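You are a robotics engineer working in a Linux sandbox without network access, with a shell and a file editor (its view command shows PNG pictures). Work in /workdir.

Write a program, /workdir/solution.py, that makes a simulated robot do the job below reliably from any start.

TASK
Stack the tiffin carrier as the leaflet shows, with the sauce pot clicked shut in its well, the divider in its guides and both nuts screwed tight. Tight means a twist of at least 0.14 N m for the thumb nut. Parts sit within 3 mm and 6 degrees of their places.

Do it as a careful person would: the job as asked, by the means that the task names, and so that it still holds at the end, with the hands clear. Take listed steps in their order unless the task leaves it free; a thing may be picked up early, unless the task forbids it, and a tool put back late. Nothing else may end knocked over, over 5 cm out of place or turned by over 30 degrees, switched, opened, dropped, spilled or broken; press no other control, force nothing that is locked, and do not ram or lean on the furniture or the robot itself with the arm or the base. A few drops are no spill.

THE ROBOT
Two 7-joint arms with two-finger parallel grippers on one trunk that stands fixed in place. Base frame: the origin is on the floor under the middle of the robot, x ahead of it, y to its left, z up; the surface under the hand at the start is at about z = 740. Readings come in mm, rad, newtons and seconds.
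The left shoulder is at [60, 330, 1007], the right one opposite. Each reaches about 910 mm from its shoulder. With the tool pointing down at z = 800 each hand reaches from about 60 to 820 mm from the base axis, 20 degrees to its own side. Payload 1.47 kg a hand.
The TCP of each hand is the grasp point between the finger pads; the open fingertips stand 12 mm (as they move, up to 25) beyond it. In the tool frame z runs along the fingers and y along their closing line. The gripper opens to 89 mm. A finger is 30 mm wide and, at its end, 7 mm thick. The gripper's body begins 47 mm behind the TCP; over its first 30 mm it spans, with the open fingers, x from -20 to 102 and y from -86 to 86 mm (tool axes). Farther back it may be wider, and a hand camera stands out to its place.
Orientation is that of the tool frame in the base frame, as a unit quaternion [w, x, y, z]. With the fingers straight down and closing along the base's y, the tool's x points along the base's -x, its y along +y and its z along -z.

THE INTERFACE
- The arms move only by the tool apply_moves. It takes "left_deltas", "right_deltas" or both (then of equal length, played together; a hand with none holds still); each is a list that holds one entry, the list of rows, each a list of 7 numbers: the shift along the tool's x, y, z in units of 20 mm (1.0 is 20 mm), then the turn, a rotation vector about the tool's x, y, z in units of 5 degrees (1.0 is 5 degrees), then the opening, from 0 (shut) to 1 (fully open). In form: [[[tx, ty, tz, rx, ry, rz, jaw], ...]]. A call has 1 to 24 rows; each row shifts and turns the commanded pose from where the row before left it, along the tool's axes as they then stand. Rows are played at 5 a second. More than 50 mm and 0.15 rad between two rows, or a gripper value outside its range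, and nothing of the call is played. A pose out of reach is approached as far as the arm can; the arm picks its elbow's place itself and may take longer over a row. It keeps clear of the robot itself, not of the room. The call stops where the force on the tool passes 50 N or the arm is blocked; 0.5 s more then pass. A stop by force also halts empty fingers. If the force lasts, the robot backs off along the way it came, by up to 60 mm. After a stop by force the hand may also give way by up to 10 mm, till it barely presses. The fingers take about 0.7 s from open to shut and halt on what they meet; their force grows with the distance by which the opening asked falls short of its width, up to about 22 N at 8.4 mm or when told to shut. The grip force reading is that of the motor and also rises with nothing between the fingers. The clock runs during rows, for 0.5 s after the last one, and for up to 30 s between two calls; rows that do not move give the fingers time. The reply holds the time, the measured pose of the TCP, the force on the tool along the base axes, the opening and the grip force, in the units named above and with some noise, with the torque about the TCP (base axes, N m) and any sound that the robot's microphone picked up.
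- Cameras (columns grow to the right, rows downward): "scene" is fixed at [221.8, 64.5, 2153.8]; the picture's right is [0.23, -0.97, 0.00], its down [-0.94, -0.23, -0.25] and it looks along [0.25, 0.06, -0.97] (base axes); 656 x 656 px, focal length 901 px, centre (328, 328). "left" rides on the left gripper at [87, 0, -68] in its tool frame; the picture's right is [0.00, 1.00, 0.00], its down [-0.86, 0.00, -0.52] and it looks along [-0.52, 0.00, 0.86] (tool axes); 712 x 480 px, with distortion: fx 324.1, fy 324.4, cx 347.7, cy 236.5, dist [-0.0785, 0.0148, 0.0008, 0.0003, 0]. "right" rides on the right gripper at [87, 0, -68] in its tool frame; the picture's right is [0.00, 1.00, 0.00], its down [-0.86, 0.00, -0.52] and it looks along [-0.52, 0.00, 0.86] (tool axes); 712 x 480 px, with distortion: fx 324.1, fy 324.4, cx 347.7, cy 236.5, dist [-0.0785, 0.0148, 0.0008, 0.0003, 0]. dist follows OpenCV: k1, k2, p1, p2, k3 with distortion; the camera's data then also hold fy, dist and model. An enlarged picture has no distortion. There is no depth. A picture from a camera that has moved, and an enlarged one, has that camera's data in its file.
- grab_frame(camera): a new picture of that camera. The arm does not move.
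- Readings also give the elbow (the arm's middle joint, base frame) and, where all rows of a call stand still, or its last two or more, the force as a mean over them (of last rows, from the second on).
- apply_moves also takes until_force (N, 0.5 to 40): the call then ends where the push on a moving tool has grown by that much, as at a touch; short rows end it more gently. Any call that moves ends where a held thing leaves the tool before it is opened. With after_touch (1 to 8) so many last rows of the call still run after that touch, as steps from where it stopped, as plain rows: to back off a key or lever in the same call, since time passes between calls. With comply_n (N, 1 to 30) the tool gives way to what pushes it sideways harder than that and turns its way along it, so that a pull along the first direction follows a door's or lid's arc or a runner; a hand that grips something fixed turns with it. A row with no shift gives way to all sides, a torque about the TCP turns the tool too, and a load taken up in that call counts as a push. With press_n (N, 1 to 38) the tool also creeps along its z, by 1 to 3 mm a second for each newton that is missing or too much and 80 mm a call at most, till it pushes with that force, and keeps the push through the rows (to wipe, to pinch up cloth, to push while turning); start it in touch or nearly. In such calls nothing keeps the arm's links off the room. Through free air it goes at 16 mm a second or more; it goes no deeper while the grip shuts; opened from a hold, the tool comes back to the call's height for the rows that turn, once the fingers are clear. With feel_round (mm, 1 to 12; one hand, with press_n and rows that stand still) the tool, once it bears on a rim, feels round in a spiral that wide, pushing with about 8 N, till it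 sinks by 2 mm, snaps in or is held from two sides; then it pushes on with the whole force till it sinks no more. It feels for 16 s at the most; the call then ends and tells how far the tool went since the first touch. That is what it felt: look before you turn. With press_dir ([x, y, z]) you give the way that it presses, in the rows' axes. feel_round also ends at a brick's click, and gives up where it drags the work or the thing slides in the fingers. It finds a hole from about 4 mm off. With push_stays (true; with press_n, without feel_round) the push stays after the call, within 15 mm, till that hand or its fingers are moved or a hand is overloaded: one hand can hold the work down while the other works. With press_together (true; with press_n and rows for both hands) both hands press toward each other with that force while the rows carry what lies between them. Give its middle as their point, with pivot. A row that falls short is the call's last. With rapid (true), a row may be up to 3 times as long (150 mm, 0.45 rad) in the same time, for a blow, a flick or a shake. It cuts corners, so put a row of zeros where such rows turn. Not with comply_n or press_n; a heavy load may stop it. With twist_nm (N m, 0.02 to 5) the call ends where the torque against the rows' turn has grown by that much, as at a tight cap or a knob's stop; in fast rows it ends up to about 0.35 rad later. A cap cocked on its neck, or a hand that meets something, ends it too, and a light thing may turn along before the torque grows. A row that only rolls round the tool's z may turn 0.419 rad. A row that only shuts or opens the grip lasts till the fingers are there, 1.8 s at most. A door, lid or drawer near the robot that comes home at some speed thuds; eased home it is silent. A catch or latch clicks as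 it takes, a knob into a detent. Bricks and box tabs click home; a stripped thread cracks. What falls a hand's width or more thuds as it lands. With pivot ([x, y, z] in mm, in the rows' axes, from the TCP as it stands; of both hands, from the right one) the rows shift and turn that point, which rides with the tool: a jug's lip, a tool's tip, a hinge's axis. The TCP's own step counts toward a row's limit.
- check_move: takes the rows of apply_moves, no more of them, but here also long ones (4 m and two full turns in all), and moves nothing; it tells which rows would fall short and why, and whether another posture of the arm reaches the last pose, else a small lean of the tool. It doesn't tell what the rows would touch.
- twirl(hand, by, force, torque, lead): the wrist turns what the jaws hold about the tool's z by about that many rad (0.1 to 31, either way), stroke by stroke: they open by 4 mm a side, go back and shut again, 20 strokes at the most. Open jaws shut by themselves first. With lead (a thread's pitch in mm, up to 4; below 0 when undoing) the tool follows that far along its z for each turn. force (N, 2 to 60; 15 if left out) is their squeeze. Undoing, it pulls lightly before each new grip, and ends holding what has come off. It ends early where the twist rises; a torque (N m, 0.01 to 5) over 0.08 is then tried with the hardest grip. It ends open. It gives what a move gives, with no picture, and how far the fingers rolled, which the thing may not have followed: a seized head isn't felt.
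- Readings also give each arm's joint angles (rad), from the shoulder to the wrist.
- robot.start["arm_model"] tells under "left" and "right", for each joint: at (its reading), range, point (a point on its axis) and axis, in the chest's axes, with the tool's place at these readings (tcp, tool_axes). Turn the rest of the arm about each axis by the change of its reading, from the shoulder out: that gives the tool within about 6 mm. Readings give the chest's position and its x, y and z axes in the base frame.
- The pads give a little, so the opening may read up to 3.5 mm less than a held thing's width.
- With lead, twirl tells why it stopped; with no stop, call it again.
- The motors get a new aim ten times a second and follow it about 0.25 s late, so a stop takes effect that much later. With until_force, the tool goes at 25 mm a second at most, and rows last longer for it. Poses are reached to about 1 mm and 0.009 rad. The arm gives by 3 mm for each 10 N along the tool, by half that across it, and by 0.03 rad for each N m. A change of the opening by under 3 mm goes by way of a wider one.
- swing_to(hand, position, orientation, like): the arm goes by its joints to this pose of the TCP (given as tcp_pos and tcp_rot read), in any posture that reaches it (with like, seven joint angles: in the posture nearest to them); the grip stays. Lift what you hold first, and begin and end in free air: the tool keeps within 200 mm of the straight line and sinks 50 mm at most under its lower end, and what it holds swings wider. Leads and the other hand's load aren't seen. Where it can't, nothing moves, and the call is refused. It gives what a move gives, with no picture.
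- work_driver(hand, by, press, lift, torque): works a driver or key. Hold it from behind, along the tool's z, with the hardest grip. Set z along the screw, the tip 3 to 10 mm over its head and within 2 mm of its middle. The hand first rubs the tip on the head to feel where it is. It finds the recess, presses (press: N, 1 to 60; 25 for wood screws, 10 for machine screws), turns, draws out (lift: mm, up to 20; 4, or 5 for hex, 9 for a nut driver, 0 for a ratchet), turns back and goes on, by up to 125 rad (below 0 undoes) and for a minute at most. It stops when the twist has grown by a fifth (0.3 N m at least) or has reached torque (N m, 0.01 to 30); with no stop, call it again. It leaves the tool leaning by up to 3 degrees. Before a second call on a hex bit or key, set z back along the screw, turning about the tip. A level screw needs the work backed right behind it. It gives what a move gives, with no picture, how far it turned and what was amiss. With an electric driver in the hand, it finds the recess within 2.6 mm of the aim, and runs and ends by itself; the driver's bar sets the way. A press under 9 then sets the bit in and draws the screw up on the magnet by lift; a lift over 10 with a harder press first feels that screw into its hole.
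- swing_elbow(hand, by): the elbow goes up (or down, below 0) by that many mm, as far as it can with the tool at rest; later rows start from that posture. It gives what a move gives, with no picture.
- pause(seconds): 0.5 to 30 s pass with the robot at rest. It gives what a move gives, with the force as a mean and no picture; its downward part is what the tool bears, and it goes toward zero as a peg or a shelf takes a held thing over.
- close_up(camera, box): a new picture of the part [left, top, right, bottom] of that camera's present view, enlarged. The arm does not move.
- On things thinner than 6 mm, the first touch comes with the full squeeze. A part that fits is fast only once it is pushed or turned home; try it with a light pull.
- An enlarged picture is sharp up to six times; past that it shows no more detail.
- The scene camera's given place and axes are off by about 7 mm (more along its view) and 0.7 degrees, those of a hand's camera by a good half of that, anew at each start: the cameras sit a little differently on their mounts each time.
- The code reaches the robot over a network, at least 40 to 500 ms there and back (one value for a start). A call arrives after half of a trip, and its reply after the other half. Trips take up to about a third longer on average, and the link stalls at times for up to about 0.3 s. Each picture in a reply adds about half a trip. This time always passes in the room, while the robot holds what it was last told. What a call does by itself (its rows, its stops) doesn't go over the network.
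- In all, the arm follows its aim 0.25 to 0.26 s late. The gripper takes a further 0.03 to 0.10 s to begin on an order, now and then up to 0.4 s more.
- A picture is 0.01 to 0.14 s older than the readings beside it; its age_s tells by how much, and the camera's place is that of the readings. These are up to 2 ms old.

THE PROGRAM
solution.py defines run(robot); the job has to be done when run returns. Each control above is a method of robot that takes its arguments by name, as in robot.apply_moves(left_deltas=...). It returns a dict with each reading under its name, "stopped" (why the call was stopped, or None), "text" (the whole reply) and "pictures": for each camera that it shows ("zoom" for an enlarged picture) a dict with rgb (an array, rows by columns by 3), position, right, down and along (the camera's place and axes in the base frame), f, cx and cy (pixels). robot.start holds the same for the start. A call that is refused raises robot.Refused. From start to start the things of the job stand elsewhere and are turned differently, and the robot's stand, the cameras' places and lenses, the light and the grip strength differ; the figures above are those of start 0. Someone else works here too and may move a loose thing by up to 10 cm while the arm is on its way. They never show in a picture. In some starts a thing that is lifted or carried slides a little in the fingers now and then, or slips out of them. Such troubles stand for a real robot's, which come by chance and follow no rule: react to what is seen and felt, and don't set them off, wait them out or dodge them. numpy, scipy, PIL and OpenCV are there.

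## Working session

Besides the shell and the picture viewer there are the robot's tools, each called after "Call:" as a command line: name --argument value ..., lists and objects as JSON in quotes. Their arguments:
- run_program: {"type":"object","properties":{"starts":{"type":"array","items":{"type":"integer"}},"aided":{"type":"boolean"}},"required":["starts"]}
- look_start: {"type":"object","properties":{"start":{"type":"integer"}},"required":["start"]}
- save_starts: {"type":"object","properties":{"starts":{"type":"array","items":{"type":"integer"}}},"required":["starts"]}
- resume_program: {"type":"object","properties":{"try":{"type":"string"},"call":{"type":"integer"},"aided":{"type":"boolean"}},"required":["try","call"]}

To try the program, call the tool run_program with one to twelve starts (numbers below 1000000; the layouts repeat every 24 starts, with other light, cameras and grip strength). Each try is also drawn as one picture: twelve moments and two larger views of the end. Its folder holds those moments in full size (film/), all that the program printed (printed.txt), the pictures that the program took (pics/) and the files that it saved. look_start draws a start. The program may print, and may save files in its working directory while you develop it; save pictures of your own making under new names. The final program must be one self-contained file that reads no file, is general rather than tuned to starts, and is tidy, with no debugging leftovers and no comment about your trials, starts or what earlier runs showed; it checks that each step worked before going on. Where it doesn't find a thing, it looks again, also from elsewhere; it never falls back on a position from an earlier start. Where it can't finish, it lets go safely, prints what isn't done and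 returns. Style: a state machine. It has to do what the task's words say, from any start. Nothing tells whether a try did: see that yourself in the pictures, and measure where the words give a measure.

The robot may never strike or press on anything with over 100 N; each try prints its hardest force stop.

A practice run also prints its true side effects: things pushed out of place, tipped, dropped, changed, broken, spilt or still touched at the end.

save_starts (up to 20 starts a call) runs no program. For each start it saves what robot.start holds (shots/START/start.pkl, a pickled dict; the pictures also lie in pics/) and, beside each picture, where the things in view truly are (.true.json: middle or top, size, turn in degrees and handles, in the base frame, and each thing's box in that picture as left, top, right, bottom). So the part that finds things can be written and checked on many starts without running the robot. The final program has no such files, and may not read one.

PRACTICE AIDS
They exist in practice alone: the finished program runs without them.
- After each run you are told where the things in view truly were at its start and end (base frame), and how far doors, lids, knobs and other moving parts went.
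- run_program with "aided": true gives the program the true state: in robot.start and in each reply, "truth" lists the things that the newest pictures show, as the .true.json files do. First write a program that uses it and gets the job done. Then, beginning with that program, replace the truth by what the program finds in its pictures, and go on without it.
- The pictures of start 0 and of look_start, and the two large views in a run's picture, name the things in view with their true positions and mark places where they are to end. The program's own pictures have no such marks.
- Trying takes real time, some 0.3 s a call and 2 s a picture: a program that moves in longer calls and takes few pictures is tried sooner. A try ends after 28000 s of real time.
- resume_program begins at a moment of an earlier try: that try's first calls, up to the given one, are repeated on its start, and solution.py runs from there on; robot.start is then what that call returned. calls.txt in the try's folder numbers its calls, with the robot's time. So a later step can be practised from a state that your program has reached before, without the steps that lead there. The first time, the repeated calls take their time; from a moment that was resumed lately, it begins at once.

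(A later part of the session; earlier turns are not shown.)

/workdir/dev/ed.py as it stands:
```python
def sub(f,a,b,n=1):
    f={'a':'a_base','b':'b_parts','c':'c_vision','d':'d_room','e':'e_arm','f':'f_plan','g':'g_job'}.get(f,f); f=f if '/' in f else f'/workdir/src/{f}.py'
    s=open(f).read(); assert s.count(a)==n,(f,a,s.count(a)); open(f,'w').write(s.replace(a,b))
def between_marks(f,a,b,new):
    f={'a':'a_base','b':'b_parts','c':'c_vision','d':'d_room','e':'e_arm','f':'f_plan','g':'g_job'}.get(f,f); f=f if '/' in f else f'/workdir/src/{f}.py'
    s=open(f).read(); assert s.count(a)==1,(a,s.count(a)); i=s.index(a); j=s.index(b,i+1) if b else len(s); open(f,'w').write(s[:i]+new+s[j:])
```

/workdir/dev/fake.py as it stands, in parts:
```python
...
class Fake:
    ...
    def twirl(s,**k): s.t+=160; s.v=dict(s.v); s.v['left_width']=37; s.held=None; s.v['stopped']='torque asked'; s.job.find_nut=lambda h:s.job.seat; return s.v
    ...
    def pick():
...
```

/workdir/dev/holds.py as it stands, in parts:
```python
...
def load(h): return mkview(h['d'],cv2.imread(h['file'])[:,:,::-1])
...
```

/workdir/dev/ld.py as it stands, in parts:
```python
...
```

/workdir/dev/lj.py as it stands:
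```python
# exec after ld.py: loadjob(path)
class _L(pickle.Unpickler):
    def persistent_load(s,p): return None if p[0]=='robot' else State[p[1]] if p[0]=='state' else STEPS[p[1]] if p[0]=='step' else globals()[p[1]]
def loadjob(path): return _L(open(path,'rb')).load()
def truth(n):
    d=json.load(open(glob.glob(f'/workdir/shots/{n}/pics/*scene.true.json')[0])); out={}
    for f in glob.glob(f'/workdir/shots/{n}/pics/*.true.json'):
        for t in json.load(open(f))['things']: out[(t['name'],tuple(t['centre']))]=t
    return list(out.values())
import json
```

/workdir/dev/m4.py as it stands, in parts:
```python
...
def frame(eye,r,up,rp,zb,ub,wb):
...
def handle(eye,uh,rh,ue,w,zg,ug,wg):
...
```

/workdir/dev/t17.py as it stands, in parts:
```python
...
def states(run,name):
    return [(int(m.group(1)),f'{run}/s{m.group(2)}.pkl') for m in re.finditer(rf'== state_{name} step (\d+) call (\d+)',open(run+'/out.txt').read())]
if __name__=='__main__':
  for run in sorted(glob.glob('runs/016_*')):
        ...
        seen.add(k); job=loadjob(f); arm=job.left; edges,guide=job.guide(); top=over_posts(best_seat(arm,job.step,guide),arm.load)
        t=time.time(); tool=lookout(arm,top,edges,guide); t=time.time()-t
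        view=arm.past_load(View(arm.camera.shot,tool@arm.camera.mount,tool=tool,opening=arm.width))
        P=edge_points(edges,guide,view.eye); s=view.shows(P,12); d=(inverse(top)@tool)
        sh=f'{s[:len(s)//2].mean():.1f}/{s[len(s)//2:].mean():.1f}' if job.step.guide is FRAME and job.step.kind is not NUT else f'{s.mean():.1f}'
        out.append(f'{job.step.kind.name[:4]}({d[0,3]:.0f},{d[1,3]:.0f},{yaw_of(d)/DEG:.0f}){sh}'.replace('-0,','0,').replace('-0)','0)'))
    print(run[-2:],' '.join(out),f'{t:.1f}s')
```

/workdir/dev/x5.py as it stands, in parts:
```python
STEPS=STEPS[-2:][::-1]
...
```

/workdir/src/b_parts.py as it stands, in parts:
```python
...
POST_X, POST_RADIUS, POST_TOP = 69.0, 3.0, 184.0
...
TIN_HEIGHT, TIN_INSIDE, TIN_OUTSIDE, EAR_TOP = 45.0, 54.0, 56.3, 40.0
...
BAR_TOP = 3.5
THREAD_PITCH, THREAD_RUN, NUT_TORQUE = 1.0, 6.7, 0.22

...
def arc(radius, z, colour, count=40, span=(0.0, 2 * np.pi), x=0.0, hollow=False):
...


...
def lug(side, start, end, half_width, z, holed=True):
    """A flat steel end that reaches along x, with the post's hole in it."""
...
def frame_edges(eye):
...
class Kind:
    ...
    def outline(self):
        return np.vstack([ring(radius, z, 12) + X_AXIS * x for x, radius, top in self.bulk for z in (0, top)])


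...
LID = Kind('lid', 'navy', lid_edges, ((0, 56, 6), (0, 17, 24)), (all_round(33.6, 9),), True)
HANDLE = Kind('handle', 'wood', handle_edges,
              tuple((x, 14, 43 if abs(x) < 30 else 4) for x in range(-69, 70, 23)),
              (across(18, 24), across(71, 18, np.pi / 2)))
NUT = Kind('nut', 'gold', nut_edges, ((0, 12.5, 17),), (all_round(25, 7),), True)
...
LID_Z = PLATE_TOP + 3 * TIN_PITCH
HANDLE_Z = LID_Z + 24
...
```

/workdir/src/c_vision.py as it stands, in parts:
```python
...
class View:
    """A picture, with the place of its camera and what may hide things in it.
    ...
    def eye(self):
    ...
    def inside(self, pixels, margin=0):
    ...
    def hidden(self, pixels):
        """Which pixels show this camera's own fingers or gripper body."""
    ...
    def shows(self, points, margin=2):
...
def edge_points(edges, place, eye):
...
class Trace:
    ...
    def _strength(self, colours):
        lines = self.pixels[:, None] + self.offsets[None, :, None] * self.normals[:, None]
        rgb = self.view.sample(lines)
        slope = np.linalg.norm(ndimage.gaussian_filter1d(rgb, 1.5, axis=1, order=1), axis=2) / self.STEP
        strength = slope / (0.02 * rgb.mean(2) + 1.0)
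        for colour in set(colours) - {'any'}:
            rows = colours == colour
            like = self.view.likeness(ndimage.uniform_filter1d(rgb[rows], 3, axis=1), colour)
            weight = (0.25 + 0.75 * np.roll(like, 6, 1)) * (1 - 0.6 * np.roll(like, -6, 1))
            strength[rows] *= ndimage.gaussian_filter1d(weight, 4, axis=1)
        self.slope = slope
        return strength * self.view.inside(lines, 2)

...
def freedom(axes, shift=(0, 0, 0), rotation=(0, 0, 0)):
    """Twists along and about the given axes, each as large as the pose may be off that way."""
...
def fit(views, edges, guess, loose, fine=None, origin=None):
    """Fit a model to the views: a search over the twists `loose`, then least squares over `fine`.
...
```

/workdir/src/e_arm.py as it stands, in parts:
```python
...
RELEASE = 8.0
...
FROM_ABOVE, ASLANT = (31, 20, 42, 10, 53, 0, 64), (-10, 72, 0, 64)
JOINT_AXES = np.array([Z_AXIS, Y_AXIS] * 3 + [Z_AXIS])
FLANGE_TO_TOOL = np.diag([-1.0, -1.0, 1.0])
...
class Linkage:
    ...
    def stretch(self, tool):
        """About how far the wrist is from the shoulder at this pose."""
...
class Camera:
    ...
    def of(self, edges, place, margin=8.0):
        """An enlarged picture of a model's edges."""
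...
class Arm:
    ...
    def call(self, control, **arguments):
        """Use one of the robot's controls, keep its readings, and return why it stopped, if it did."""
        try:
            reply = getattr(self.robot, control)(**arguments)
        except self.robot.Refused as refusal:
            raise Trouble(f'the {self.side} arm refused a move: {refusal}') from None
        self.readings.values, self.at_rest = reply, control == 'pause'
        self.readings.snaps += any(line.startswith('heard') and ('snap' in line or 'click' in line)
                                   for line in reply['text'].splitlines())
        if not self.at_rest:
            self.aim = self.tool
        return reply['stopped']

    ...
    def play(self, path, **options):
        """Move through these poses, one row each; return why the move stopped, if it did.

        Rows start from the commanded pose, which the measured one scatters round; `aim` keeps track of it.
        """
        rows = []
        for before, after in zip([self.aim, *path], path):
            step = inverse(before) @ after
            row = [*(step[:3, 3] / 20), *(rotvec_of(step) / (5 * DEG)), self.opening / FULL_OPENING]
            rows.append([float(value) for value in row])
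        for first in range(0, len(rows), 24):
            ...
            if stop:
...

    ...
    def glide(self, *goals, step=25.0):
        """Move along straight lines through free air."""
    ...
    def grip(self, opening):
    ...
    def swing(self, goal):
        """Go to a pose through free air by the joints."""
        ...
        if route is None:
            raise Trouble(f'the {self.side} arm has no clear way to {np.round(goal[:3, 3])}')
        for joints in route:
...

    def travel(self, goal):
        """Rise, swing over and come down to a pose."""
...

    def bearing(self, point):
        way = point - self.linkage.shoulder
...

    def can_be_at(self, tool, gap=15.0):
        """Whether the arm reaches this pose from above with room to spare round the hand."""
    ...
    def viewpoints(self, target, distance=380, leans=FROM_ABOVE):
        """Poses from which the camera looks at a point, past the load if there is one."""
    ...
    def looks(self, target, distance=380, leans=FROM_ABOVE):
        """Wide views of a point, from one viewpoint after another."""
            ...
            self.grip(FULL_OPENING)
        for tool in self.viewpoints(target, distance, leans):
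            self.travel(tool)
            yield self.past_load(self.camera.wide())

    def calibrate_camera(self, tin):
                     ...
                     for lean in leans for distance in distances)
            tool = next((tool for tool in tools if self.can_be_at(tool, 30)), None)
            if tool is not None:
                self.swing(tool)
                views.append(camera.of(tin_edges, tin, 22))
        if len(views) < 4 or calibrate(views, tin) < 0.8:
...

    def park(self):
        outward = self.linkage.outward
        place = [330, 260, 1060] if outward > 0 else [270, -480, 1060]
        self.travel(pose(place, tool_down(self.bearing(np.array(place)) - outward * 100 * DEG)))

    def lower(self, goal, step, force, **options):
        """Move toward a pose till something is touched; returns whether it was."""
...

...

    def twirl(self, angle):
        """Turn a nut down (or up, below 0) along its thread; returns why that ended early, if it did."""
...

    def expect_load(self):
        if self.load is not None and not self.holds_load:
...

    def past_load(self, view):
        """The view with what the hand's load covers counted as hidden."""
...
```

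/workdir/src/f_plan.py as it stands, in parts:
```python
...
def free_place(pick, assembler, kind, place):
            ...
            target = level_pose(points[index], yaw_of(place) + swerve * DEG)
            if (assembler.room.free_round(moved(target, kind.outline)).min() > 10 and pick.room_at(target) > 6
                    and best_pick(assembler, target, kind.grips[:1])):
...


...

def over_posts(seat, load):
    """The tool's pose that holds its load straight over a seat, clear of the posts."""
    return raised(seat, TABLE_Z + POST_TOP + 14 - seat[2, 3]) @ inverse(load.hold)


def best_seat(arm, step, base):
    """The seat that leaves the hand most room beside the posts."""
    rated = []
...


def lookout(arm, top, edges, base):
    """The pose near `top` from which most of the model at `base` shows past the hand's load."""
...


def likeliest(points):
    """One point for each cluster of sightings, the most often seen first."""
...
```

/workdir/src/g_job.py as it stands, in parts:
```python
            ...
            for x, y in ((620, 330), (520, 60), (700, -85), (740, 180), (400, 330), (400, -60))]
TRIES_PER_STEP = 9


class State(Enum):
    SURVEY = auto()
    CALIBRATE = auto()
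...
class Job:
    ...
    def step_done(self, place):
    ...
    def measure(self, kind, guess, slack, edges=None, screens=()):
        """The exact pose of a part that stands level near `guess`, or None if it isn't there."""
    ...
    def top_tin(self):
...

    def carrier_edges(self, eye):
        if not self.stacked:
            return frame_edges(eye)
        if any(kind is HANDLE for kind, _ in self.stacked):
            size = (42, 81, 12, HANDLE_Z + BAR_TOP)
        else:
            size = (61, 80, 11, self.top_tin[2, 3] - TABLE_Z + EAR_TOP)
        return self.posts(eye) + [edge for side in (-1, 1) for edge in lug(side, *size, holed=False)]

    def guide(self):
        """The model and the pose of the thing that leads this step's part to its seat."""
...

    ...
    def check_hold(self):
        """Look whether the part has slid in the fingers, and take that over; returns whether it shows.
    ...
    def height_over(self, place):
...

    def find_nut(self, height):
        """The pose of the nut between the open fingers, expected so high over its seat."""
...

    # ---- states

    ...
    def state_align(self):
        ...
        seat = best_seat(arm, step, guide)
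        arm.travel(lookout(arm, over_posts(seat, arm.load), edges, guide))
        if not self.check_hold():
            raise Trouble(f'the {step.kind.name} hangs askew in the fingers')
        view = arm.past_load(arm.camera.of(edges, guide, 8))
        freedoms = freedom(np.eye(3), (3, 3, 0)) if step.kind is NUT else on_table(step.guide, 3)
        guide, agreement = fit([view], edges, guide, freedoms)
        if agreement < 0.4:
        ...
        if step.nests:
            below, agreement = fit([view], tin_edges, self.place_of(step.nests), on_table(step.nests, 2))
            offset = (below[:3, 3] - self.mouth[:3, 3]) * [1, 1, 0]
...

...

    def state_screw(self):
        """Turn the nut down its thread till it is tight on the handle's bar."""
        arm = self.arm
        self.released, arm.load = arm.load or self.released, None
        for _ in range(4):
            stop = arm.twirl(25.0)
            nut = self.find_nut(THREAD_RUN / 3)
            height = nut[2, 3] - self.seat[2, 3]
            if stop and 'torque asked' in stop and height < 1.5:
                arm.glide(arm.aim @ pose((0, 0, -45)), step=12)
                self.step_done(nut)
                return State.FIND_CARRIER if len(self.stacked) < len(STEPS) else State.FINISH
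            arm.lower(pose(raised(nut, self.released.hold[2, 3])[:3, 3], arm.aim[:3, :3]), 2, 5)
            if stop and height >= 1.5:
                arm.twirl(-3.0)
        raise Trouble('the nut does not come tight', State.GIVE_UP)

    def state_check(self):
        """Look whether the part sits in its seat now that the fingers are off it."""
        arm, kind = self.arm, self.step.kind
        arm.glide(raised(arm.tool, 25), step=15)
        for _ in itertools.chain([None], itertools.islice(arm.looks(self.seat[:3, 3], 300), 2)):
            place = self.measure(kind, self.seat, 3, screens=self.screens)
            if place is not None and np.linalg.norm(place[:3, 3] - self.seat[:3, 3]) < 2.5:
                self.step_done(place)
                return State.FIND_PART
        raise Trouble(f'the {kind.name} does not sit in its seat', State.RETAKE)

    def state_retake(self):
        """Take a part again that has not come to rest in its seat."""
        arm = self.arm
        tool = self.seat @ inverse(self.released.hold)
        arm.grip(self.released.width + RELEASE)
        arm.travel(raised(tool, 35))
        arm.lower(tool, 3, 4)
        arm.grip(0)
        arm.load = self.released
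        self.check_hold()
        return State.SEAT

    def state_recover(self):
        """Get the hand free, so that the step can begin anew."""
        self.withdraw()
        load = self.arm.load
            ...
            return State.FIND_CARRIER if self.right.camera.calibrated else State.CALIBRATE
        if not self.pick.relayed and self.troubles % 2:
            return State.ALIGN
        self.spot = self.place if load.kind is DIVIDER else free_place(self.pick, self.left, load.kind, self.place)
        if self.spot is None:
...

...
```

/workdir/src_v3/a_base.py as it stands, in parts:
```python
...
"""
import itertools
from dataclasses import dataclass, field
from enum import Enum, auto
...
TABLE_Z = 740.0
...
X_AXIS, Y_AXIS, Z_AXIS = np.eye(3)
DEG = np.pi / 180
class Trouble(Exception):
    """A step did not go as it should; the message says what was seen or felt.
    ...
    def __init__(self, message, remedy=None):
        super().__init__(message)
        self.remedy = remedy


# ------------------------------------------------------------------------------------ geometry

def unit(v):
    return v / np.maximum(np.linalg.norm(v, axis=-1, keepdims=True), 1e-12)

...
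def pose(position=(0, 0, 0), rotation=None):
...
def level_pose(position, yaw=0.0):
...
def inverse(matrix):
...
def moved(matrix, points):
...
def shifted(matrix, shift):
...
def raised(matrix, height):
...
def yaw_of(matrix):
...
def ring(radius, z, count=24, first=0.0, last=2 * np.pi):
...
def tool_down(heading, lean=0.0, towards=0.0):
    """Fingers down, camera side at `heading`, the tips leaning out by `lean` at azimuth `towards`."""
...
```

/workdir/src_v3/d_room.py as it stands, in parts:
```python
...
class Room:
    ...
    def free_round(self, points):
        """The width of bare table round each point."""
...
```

View /workdir/dev/o.png

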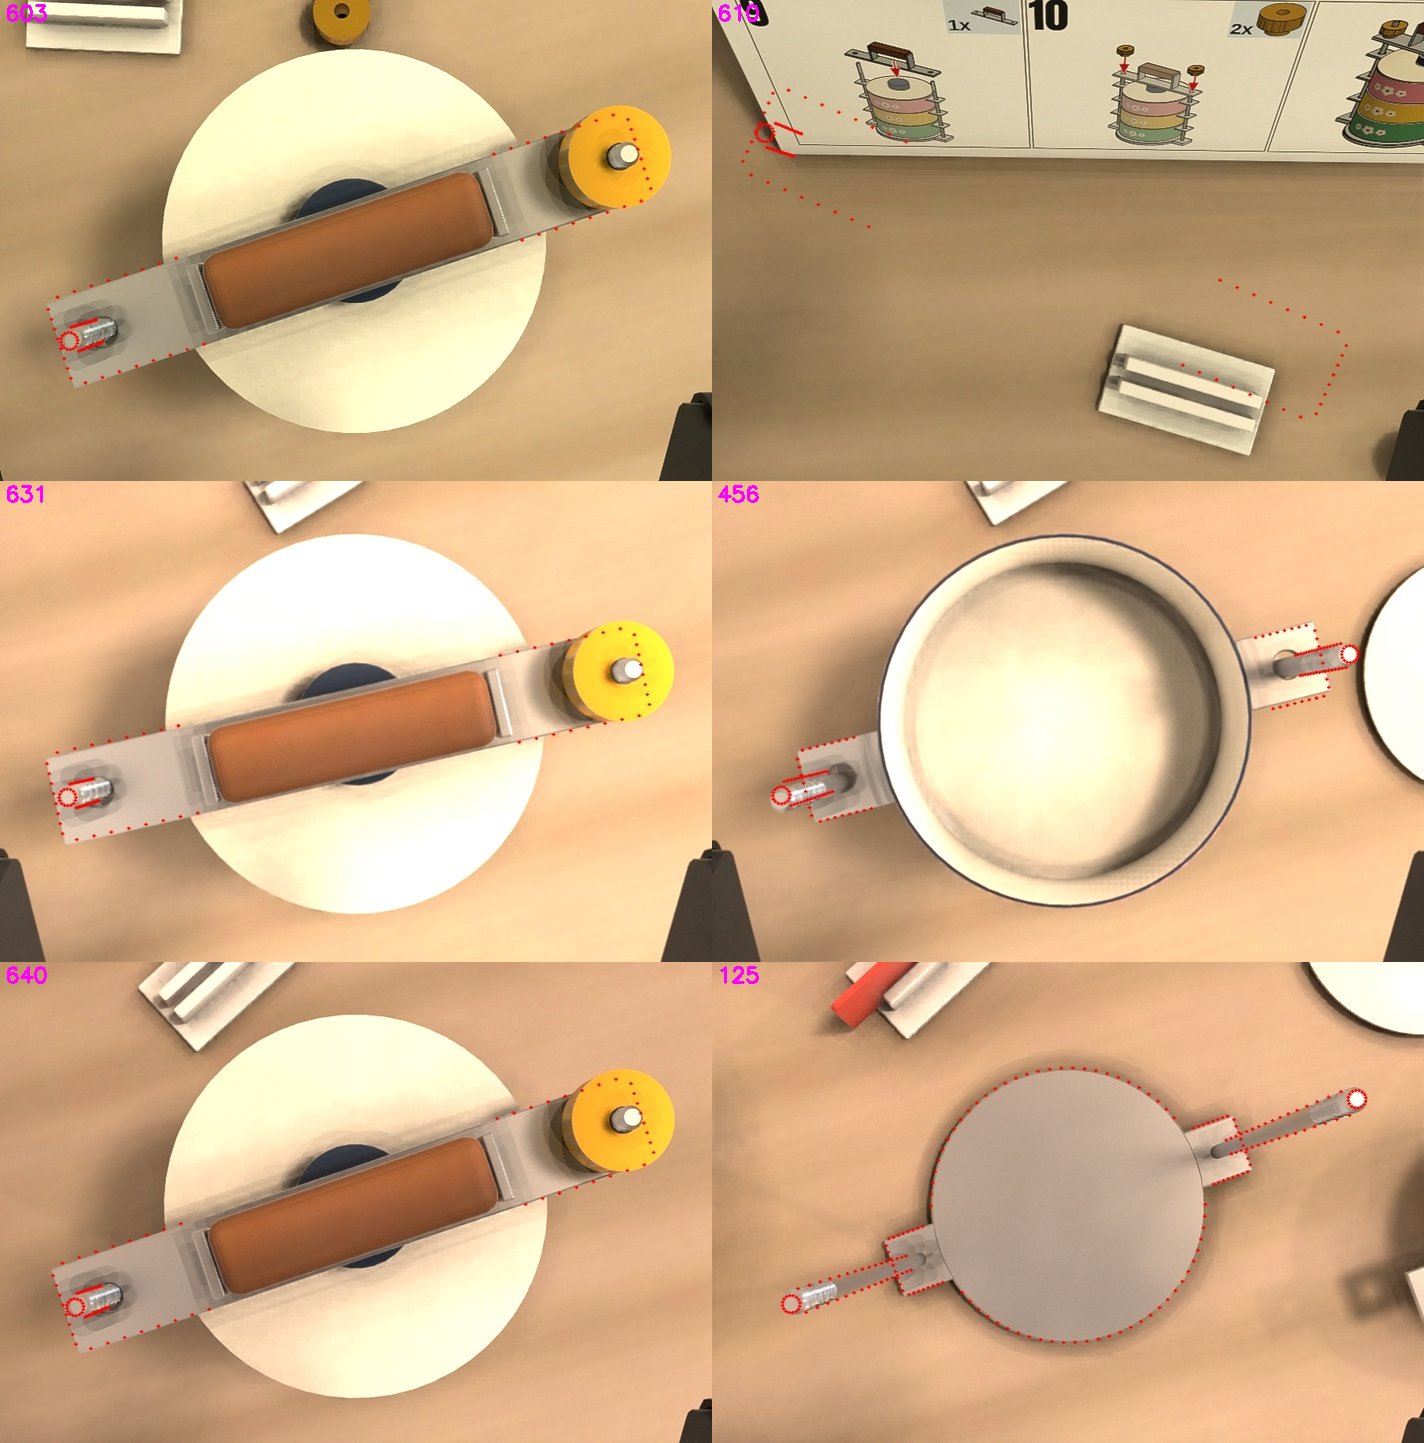

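```bash
cd /workdir && cp -r src src_v4 && cat > dev/t22.py <<'E'
exec(open('dev/t17.py').read().split("if __name__")[0])
for run,step in (('runs/016_start40',5),('runs/016_start20',0),('runs/016_start19',5)):
    f=[f for k,f in states(run,'align') if k==step][0]
    job=loadjob(f); arm=job.left; edges,guide=job.guide(); top=over_posts(best_seat(arm,job.step,guide),arm.load)
    print(run,'top',top[:3,3],yaw_of(top)/DEG,'hold',arm.load.hold[:3,3],'frame',job.frame[:3,3],yaw_of(job.frame)/DEG,'stretch',arm.linkage.stretch(top))
    for up in (0,35):
      for back in (-90,-45,0,45,90):
        row=[]
        for aside in (-170,-120,-60,0,60,120,170):
            tool=shifted(top, -back * unit(top[:3, 0] * [1, 1, 0]) + aside * top[:3, 1] * [1, 1, 0]+Z_AXIS*up)
            view=arm.past_load(View(arm.camera.shot,tool@arm.camera.mount,tool=tool,opening=arm.width))
            s=view.shows(edge_points(edges,guide,view.eye),12)
            row.append(f'{s[:len(s)//2].mean():.1f}/{s[len(s)//2:].mean():.1f}'+('+' if arm.can_be_at(tool,8) else ' '))
        print(up,f'{back:4}',*row)
E
python3 dev/t22.py; python3 dev/t17.py
```

```text
runs/016_start40 top [592.51 149.69 986.8 ] -97.10724007216518 hold [  0.19 -53.83  48.56] frame [645.7  142.91 740.  ] 82.93795362864903 stretch 537.5097196251738
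0  -90 1.0/0.7  1.0/0.4  0.6/0.1+ 0.0/0.0+ 0.0/0.0+ 0.0/0.2+ 0.1/0.5+
0  -45 1.0/1.0  1.0/0.6  1.0/0.1+ 0.0/0.0+ 0.0/0.0+ 0.1/0.0+ 0.1/0.4+
0    0 1.0/1.0  1.0/1.0  1.0/0.1+ 0.5/0.0+ 0.2/0.0+ 0.4/0.0+ 0.0/0.0+
0   45 0.0/1.0  0.0/1.0  0.0/0.6+ 0.0/0.0+ 0.0/0.0+ 0.0/0.0+ 0.0/0.0+
0   90 0.0/1.0  0.0/1.0+ 0.0/1.0+ 0.0/0.0+ 0.0/0.0+ 0.0/0.1+ 0.0/0.1+
35  -90 1.0/0.9  1.0/0.6  1.0/0.0+ 0.0/0.0+ 0.0/0.0+ 0.0/0.0+ 0.0/0.0+
35  -45 1.0/1.0  1.0/1.0  1.0/0.0+ 0.1/0.0+ 0.0/0.0+ 0.0/0.0+ 0.2/0.0+
35    0 1.0/1.0  1.0/1.0  1.0/0.2+ 1.0/0.0+ 0.0/0.0+ 0.5/0.0+ 0.2/0.0+
35   45 0.2/1.0  0.0/1.0  0.0/1.0+ 0.0/0.0+ 0.0/0.0+ 0.1/0.0+ 0.0/0.0+
35   90 0.0/1.0  0.0/1.0  0.0/1.0+ 0.0/0.1+ 0.0/0.0+ 0.0/0.0+ 0.0/0.2+
runs/016_start20 top [589.9  118.85 987.3 ] 85.40123503029331 hold [-0.  54.5 49.4] frame [644.32 114.51 740.  ] 85.48323001451114 stretch 543.7165107178276
0  -90 0.4/0.0+ 0.3/0.0+ 0.0/0.0+ 0.0/0.0+ 0.2/0.6+ 0.2/1.0+ 0.4/1.0 
0  -45 0.4/0.1+ 0.0/0.0+ 0.0/0.0+ 0.0/0.1+ 0.2/1.0+ 0.6/1.0  1.0/1.0 
0    0 0.2/0.2+ 0.0/0.1+ 0.0/0.0+ 0.0/0.5+ 0.2/1.0+ 1.0/1.0  1.0/1.0 
0   45 0.0/0.0+ 0.0/0.0+ 0.0/0.0+ 0.0/0.0+ 0.7/0.0+ 1.0/0.0  1.0/0.0 
0   90 0.1/0.0+ 0.0/0.0+ 0.0/0.0+ 0.1/0.0+ 1.0/0.0+ 1.0/0.0  1.0/0.0 
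35  -90 0.0/0.0+ 0.0/0.0+ 0.0/0.0+ 0.0/0.0+ 0.3/1.0+ 0.3/1.0  0.6/1.0 
35  -45 0.0/0.1+ 0.0/0.0+ 0.0/0.0+ 0.0/0.3+ 0.2/1.0+ 1.0/1.0  1.0/1.0 
35    0 0.0/0.2+ 0.0/0.3+ 0.0/0.0+ 0.0/0.8+ 0.4/1.0+ 1.0/1.0  1.0/1.0 
35   45 0.0/0.0+ 0.0/0.0+ 0.0/0.0+ 0.0/0.0+ 1.0/0.0+ 1.0/0.0  1.0/0.0 
35   90 0.1/0.0+ 0.0/0.0+ 0.0/0.0+ 0.2/0.0+ 1.0/0.0+ 1.0/0.0  1.0/0.0 
runs/016_start19 top [558.87 254.56 986.7 ] 91.55379292178645 hold [-0.16 54.4  48.55] frame [613.12 255.88 740.  ] 91.87618710254493 stretch 485.3203326905311
0  -90 0.5/0.1+ 0.3/0.0+ 0.0/0.0+ 0.0/0.0+ 0.1/0.6+ 0.2/1.0+ 0.7/1.0+
0  -45 0.4/0.2+ 0.0/0.2+ 0.0/0.0+ 0.0/0.0+ 0.0/1.0+ 0.5/1.0+ 1.0/1.0+
0    0 0.3/0.0+ 0.0/0.4+ 0.0/0.2+ 0.0/0.4+ 0.1/1.0+ 1.0/1.0+ 1.0/1.0 
0   45 0.1/0.0+ 0.0/0.0+ 0.0/0.0+ 0.0/0.0+ 0.6/0.0+ 1.0/0.0+ 1.0/0.0 
0   90 0.2/0.0+ 0.2/0.0+ 0.0/0.0+ 0.0/0.0+ 1.0/0.0+ 1.0/0.0+ 1.0/0.0 
35  -90 0.0/0.4+ 0.0/0.0+ 0.0/0.0+ 0.0/0.0+ 0.1/1.0+ 0.5/1.0+ 0.8/1.0 
35  -45 0.0/0.4+ 0.0/0.0+ 0.0/0.0+ 0.0/0.1+ 0.0/1.0+ 1.0/1.0+ 1.0/1.0 
35    0 0.0/0.3+ 0.0/0.8+ 0.0/0.0+ 0.0/1.0+ 0.2/1.0+ 1.0/1.0+ 1.0/1.0 
35   45 0.4/0.1+ 0.0/0.1+ 0.0/0.0+ 0.0/0.0+ 1.0/0.0+ 1.0/0.0+ 1.0/0.0 
35   90 0.3/0.0+ 0.0/0.0+ 0.0/0.0+ 0.1/0.0+ 1.0/0.0+ 1.0/0.0+ 1.0/0.0 
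18 gree(0,-120,0)1.0/1.0 sauc(0,0,0)1.0 stop(0,0,0)1.0 yell(0,-120,0)1.0/0.7 divi(-44,-60,0)1.0 pink(0,120,0)1.0/1.0 lid(-45,-120,0)1.0 hand(0,-60,0)1.0/1.0 nut(-45,0,0)1.0 nut(-45,0,0)1.0 0.2s
19 gree(0,120,0)1.0/1.0 sauc(0,0,0)1.0 stop(0,0,0)1.0 yell(0,-60,0)1.0/1.0 divi(-45,-60,0)1.0 pink(0,120,0)1.0/1.0 lid(-45,-120,0)1.0 hand(0,-60,0)1.0/1.0 nut(-45,0,0)1.0 nut(-45,0,0)1.0 0.2s
20 gree(0,60,0)0.2/1.0 sauc(0,0,0)1.0 stop(0,0,0)1.0 yell(0,-60,0)1.0/0.0 divi(-78,-60,0)1.0 pink(0,-60,0)1.0/0.0 lid(-45,-120,0)0.8 hand(0,60,0)1.0/1.0 nut(-45,0,0)1.0 nut(-45,0,0)1.0 0.2s
21 gree(0,-120,0)1.0/1.0 sauc(0,0,0)1.0 stop(0,0,0)1.0 yell(0,-170,0)0.8/1.0 divi(-45,-60,0)1.0 pink(0,-120,0)1.0/1.0 lid(-45,-120,0)0.9 hand(0,-60,0)1.0/1.0 nut(-45,0,0)1.0 nut(-45,0,0)1.0 0.2s
22 gree(0,-120,0)1.0/1.0 sauc(0,0,0)1.0 stop(0,0,0)1.0 yell(0,-170,0)1.0/1.0 divi(-45,-60,0)1.0 pink(0,120,0)1.0/1.0 lid(-45,-120,0)1.0 hand(0,-60,0)1.0/1.0 nut(-45,0,0)1.0 nut(-45,0,0)1.0 0.1s
23 gree(0,-120,0)1.0/1.0 sauc(0,0,0)1.0 stop(0,0,0)1.0 yell(0,-120,0)1.0/1.0 divi(-44,-60,0)1.0 pink(0,-120,0)1.0/1.0 lid(-45,-120,0)1.0 hand(0,-60,0)1.0/1.0 nut(-45,0,0)1.0 nut(-45,0,0)1.0 0.2s
28 gree(0,-120,0)1.0/1.0 sauc(0,0,0)1.0 stop(0,0,0)1.0 yell(0,-120,0)1.0/0.6 divi(-45,-60,0)1.0 pink(0,120,0)1.0/1.0 lid(-45,-120,0)1.0 hand(0,-60,0)1.0/1.0 nut(-45,0,0)1.0 nut(-45,0,0)1.0 0.2s
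33 gree(0,120,0)1.0/1.0 sauc(0,0,0)1.0 stop(0,0,0)1.0 yell(0,-120,0)1.0/1.0 divi(-45,-60,0)1.0 pink(0,120,0)1.0/1.0 lid(-45,-120,0)1.0 hand(0,-60,0)1.0/1.0 nut(-45,0,0)1.0 nut(-45,0,0)1.0 0.2s
34 gree(0,120,0)1.0/1.0 sauc(0,0,0)1.0 stop(0,0,0)1.0 yell(0,-120,0)1.0/0.9 divi(-85,-60,0)1.0 pink(0,-120,0)1.0/1.0 lid(-45,-120,0)0.9 hand(0,-60,0)1.0/1.0 nut(-45,0,0)1.0 nut(-45,0,0)1.0 0.2s
37  0.2s
40 gree(0,-60,0)1.0/0.3 sauc(0,0,0)1.0 stop(0,0,0)1.0 yell(0,60,0)1.0/1.0 divi(-44,-60,0)1.0 pink(0,-60,0)1.0/0.1 0.1s
t8 gree(0,120,0)0.9/1.0 sauc(0,0,0)1.0 stop(0,0,0)1.0 yell(0,-120,0)1.0/1.0 divi(0,-120,0)1.0 pink(0,-120,0)1.0/0.9 lid(-45,-120,0)1.0 hand(0,-120,0)1.0/1.0 nut(-45,0,0)1.0 nut(-45,0,0)1.0 0.2s
```

```bash
cd /workdir && cat > dev/e4.py <<'E'
exec(open('/workdir/dev/ed.py').read())
# refusals
sub('a','''        self.remedy = remedy

''','''        self.remedy = remedy


class NoWay(Trouble):
    """An arm has found no way to a pose."""

''')
sub('e',"raise Trouble(f'the {self.side} arm refused a move","raise NoWay(f'the {self.side} arm refused a move")
sub('e',"raise Trouble(f'the {self.side} arm has no clear way","raise NoWay(f'the {self.side} arm has no clear way")
sub('e','''    def bearing(self, point):''','''    def reach_any(self, tools, move):
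        """Move to the first of these poses that there is a way to; returns whether there was one."""
        for tool in tools:
            with contextlib.suppress(NoWay):
                move(tool)
                return True
        return False

    def bearing(self, point):''')
sub('a','import itertools\nfrom dataclasses import dataclass, field','import contextlib\nimport itertools\nfrom dataclasses import dataclass')
sub('e','''        for tool in self.viewpoints(target, distance, leans):
            self.travel(tool)
            yield''','''        tools = self.viewpoints(target, distance, leans)
        while self.reach_any(tools, self.travel):
            yield''')
sub('e','''            tool = next((tool for tool in tools if self.can_be_at(tool, 30)), None)
            if tool is not None:
                self.swing(tool)
''','''            if self.reach_any((tool for tool in tools if self.can_be_at(tool, 30)), self.swing):
''')
between_marks('e','    def park(self):','    def lower(','''    def park(self):
        place, heading = PARKED[self.side]
        self.travel(pose(place, tool_down(heading)))

''')
sub('e',"JOINT_AXES =","PARKED = {'left': ((330, 320, 1060), -0.5), 'right': ((270, -480, 1060), 1.1)}\nJOINT_AXES =")
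# own strokes
sub('e',"rows.append([float(value) for value in row])","rows.append([round(float(value), 6) for value in row])")
between_marks('e','    def twirl(self','    def expect_load','''    def roll(self, angle, step, lead=0.0, **options):
        """Turn the tool about its z, by `step` a row and `lead` mm a turn; returns whether it was stopped."""
        angles = np.linspace(0, angle, int(abs(angle) / step) + 2)[1:]
        return bool(self.play([self.aim @ level_pose(Z_AXIS * lead * a / (2 * np.pi), a) for a in angles], **options))

''')
sub('b',"THREAD_PITCH, THREAD_RUN, NUT_TORQUE = 1.0, 6.7, 0.22","THREAD_PITCH, THREAD_RUN = 1.0, 6.7")
sub('g',"TRIES_PER_STEP = 9\n",'''TRIES_PER_STEP = 9

# A nut's strokes, as (half the sweep, the turn of a row, the twist in N m that ends it).
RUNNING, TIGHTENING = (1.2, 0.14, 0.15), (0.7, 0.06, 0.22)
''')
between_marks('g','    def find_nut(self','    # ---- states','''    def find_nut(self, height, slack):
        """The pose of the nut under the open fingers, expected so high over its seat."""
        guess = raised(self.seat, height)
        view = self.arm.camera.of(nut_edges, guess, slack + 8)
        nut, agreement = fit([view], nut_edges, guess, freedom(np.eye(3), (slack, slack, 5)))
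        if agreement < 0.6:
            raise Trouble('the nut is not seen on its post', State.RETAKE if self.state is State.SCREW else None)
        self.seat = shifted(self.seat, (nut - guess)[:3, 3] * [1, 1, 0])
        return nut

''')
between_marks('g','    def state_screw(self','    def state_check','''    def state_screw(self):
        """Turn the nut down its thread, stroke by stroke, till it is tight on the handle's bar.

        Short strokes keep the elbow in, and a small opening keeps the fingers off the handle.
        """
        arm = self.arm
        height, middle = self.height_over(self.seat), arm.aim
        self.released, arm.load = arm.load, None
        stroke, tight = RUNNING if height > 1 else TIGHTENING, 0
        for _ in range(40):
            half, row, twist = stroke
            stiff = arm.roll(half - yaw_of(inverse(middle) @ arm.aim), row, THREAD_PITCH, twist_nm=twist)
            if stiff and height > 2:
                arm.roll(-half - yaw_of(inverse(middle) @ arm.aim), row, THREAD_PITCH)
            arm.grip(self.released.width + 6)
            nut = self.find_nut(max(height - 0.3, 0), 3)
            height = nut[2, 3] - self.seat[2, 3]
            tight = tight + 1 if stiff and stroke is TIGHTENING else 0
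            if tight == 2:
                arm.glide(arm.aim @ pose((0, 0, -45)), step=12)
                self.step_done(nut)
                return State.FIND_CARRIER if len(self.stacked) < len(STEPS) else State.FINISH
            stroke = RUNNING if height > 1 else TIGHTENING
            arm.roll(-stroke[0] - yaw_of(inverse(middle) @ arm.aim), 0.4)
            arm.grip(0)
            if abs(arm.width - self.released.width) > 3:
                raise Trouble('the fingers have missed the nut', State.RETAKE)
        raise Trouble('the nut does not come tight', State.RETAKE)

''')
between_marks('g','    def state_check(self','    def state_recover','''    def state_check(self):
        """Look whether the part sits in its seat now that the fingers are off it."""
        arm, kind = self.arm, self.step.kind
        arm.glide(raised(arm.tool, 25), step=15)
        elsewhere = itertools.islice(arm.looks(self.seat[:3, 3], 300), 2)
        while True:
            place = self.measure(kind, self.seat, 3, screens=self.screens)
            if place is not None and np.linalg.norm(place[:3, 3] - self.seat[:3, 3]) < 2.5:
                self.step_done(place)
                return State.FIND_PART
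            if next(elsewhere, None) is None:
                raise Trouble(f'the {kind.name} does not sit in its seat', State.RETAKE)

    def state_retake(self):
        """Take a part again that has not come to rest in its seat."""
        arm, load, is_nut = self.arm, self.released, self.step.kind is NUT
        arm.grip(load.width + RELEASE)
        arm.travel(raised(self.seat, 35) @ inverse(load.hold))
        place = self.find_nut(THREAD_RUN / 2, 10) if is_nut else self.seat
        arm.lower(place @ inverse(load.hold), 3, 4)
        arm.grip(0)
        arm.load = load
        self.check_hold()
        return State.SCREW if is_nut else State.SEAT

''')
# carrier model
between_marks('g','    def carrier_edges(self','    def guide(self','''    def carrier_edges(self, eye):
        """The edges that show best from above: the top rim, and the ears or the handle's bar."""
        if not self.stacked:
            return frame_edges(eye)
        kinds, z = [kind for kind, _ in self.stacked], self.top_tin[2, 3] - TABLE_Z
        rim = arc(56, LID_Z + 6, 'cream', 70) if LID in kinds else arc(TIN_INSIDE, z + TIN_HEIGHT, 'cream', 80)
        size = (42, 81, 12, HANDLE_Z + BAR_TOP) if HANDLE in kinds else (61, 80, 11, z + EAR_TOP)
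        return [rim, *lug(-1, *size, holed=False), *lug(1, *size, holed=False)]

''')
# lookouts
sub('b','''        return np.vstack([ring(radius, z, 12) + X_AXIS * x for''','''        """Points round the part, with a little to spare."""
        return np.vstack([ring(radius + 3, z, 12) + X_AXIS * x for''')
sub('f',"free_round(moved(target, kind.outline)).min() > 10","free_round(moved(target, kind.outline)).min() > 7")
sub('c',"return strength * self.view.inside(lines, 2)","return strength * (self.view.inside(lines, 2) & ~self.view.hidden(lines))")
between_marks('f','def over_posts(','def best_seat','''def over_posts(seat, load):
    """The tool's pose that holds its load straight over a seat, clear of the posts and the handle."""
    height = HANDLE_Z + HANDLE.height + 10 if load.kind is NUT else POST_TOP + 14
    return raised(seat, TABLE_Z + height - seat[2, 3]) @ inverse(load.hold)


''')
between_marks('f','def lookout(','def likeliest','''def lookouts(arm, top, edges, base):
    """Up to three poses near `top` that together show the model at `base` past the hand's load."""
    options = []
    for back, aside in itertools.product((0, 45, 90, -45), (0, -60, 60, -120, 120, -170, 170)):
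        tool = shifted(top, -back * unit(top[:3, 0] * [1, 1, 0]) + aside * top[:3, 1] * [1, 1, 0])
        view = arm.past_load(View(arm.camera.shot, tool @ arm.camera.mount, tool=tool, opening=arm.width))
        shown = view.shows(edge_points(edges, base, view.eye), 12)
        shares = np.array([part.mean() for part in np.array_split(shown, 12)])
        options.append((shares, np.hypot(back, aside) / 2500, tool))
    chosen, covered = [], np.zeros(12)
    while len(chosen) < 3 and covered.mean() < 0.8:
        options.sort(key=lambda option: option[1] - np.maximum(option[0], covered).mean())
        shares, _, tool = next((option for option in options if arm.can_be_at(option[2], 8)), (covered, 0, None))
        if np.maximum(shares, covered).mean() < covered.mean() + 0.1:
            break
        chosen.append(tool)
        covered = np.maximum(shares, covered)
    if not chosen:
        raise Trouble('the hand finds no place to look at the carrier from')
    return chosen


''')
sub('g','''        arm.travel(lookout(arm, over_posts(seat, arm.load), edges, guide))
''','''        first, *others = lookouts(arm, over_posts(seat, arm.load), edges, guide)
        arm.travel(first)
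''')
sub('g','''        view = arm.past_load(arm.camera.of(edges, guide, 8))
        freedoms''','''        views = [arm.past_load(arm.camera.of(edges, guide, 8))]
        for tool in others:
            arm.glide(tool)
            views.append(arm.past_load(arm.camera.of(edges, guide, 8)))
        freedoms''')
sub('g',"guide, agreement = fit([view], edges, guide, freedoms)","guide, agreement = fit(views, edges, guide, freedoms)")
sub('g',"below, agreement = fit([view], tin_edges,","below, agreement = fit(views, tin_edges,")
sub('g','''        if not self.pick.relayed and self.troubles % 2:
            return State.ALIGN
''','''        if not self.pick.relayed and self.troubles % 2:
            return State.FIND_CARRIER
''')
E
python3 dev/e4.py && sed -i 's/lookout(arm,top,edges,guide); t=time.time()-t/lookouts(arm,top,edges,guide); n=len(tool); tool=tool[-1]; t=time.time()-t/; s/{job.step.kind.name\[:4\]}(/{job.step.kind.name[:4]}{"" if n==1 else "x"+str(n)}(/' dev/t17.py && python3 dev/t17.py
```

```text
18 gree(0,-120,0)1.0/1.0 sauc(0,0,0)1.0 stop(0,0,0)1.0 yell(0,-120,0)1.0/0.7 divi(0,-120,0)1.0 pink(0,120,0)1.0/1.0 lid(-45,-120,0)1.0 hand(0,-60,0)1.0/1.0 nut(-45,0,0)1.0 nut(0,0,0)1.0 0.3s
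19 gree(0,120,0)1.0/1.0 sauc(0,0,0)1.0 stop(0,0,0)1.0 yell(0,-60,0)1.0/1.0 divi(-45,-60,0)1.0 pink(0,120,0)1.0/1.0 lid(-45,-120,0)1.0 hand(0,-60,0)1.0/1.0 nut(-45,0,0)1.0 nut(-45,0,0)1.0 0.2s
20 greex2(-90,60,0)1.0/0.0 sauc(0,0,0)1.0 stop(0,0,0)1.0 yellx2(-45,-120,0)0.0/1.0 divi(0,-120,0)1.0 pinkx2(-90,-60,0)0.0/1.0 lid(-45,-120,0)0.8 hand(0,60,0)1.0/1.0 nut(-45,0,0)1.0 nut(-45,0,0)1.0 0.2s
21 gree(0,-120,0)1.0/1.0 sauc(0,0,0)1.0 stop(0,0,0)1.0 yell(0,-170,0)0.8/1.0 divi(-45,-60,0)1.0 pink(0,-120,0)1.0/1.0 lid(-45,-120,0)0.9 hand(0,-60,0)1.0/1.0 nut(-45,0,0)1.0 nut(-45,0,0)1.0 0.2s
22 gree(0,-120,0)1.0/1.0 sauc(0,0,0)1.0 stop(0,0,0)1.0 yell(0,-170,0)1.0/1.0 divi(-45,-60,0)1.0 pink(0,120,0)1.0/1.0 lid(-45,-120,0)1.0 hand(0,-60,0)1.0/1.0 nut(-45,0,0)1.0 nut(-45,0,0)1.0 0.2s
23 gree(0,-120,0)1.0/1.0 sauc(0,0,0)1.0 stop(0,0,0)1.0 yell(0,-120,0)1.0/1.0 divi(0,-120,0)1.0 pink(0,-120,0)1.0/1.0 lid(-45,-120,0)1.0 hand(0,-60,0)1.0/1.0 nut(0,0,0)1.0 nut(0,0,0)1.0 0.3s
28 gree(0,-120,0)1.0/1.0 sauc(0,0,0)1.0 stop(0,0,0)1.0 yellx2(-90,60,0)0.0/1.0 divi(-45,-60,0)1.0 pink(0,120,0)1.0/1.0 lid(-45,-120,0)1.0 hand(0,-60,0)1.0/1.0 nut(-45,0,0)1.0 nut(-45,0,0)1.0 0.3s
33 gree(0,120,0)1.0/1.0 sauc(0,0,0)1.0 stop(0,0,0)1.0 yell(0,-120,0)1.0/1.0 divi(-45,-60,0)1.0 pink(0,120,0)1.0/1.0 lid(-45,-120,0)1.0 hand(0,-60,0)1.0/1.0 nut(-45,0,0)1.0 nut(-45,0,0)1.0 0.3s
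34 gree(0,120,0)1.0/1.0 sauc(0,0,0)1.0 stop(0,0,0)1.0 yell(0,-120,0)1.0/0.9 divi(-85,-60,0)1.0 pink(0,-120,0)1.0/1.0 lid(-45,-120,0)0.9 hand(0,-60,0)1.0/1.0 nut(0,0,0)1.0 nut(0,0,0)1.0 0.2s
37  0.2s
40 greex2(-90,-60,0)0.0/1.0 sauc(0,0,0)1.0 stop(0,0,0)1.0 yell(0,60,0)1.0/1.0 divi(-44,60,0)1.0 pinkx2(-90,-60,0)0.0/1.0 0.3s
t8 gree(0,120,0)0.9/1.0 sauc(0,0,0)1.0 stop(0,0,0)1.0 yell(0,-120,0)1.0/1.0 divi(0,-120,0)1.0 pink(0,-120,0)1.0/0.9 lid(-45,-120,0)1.0 hand(0,-120,0)1.0/1.0 nut(-45,0,0)1.0 nut(-45,0,0)1.0 0.3s
```

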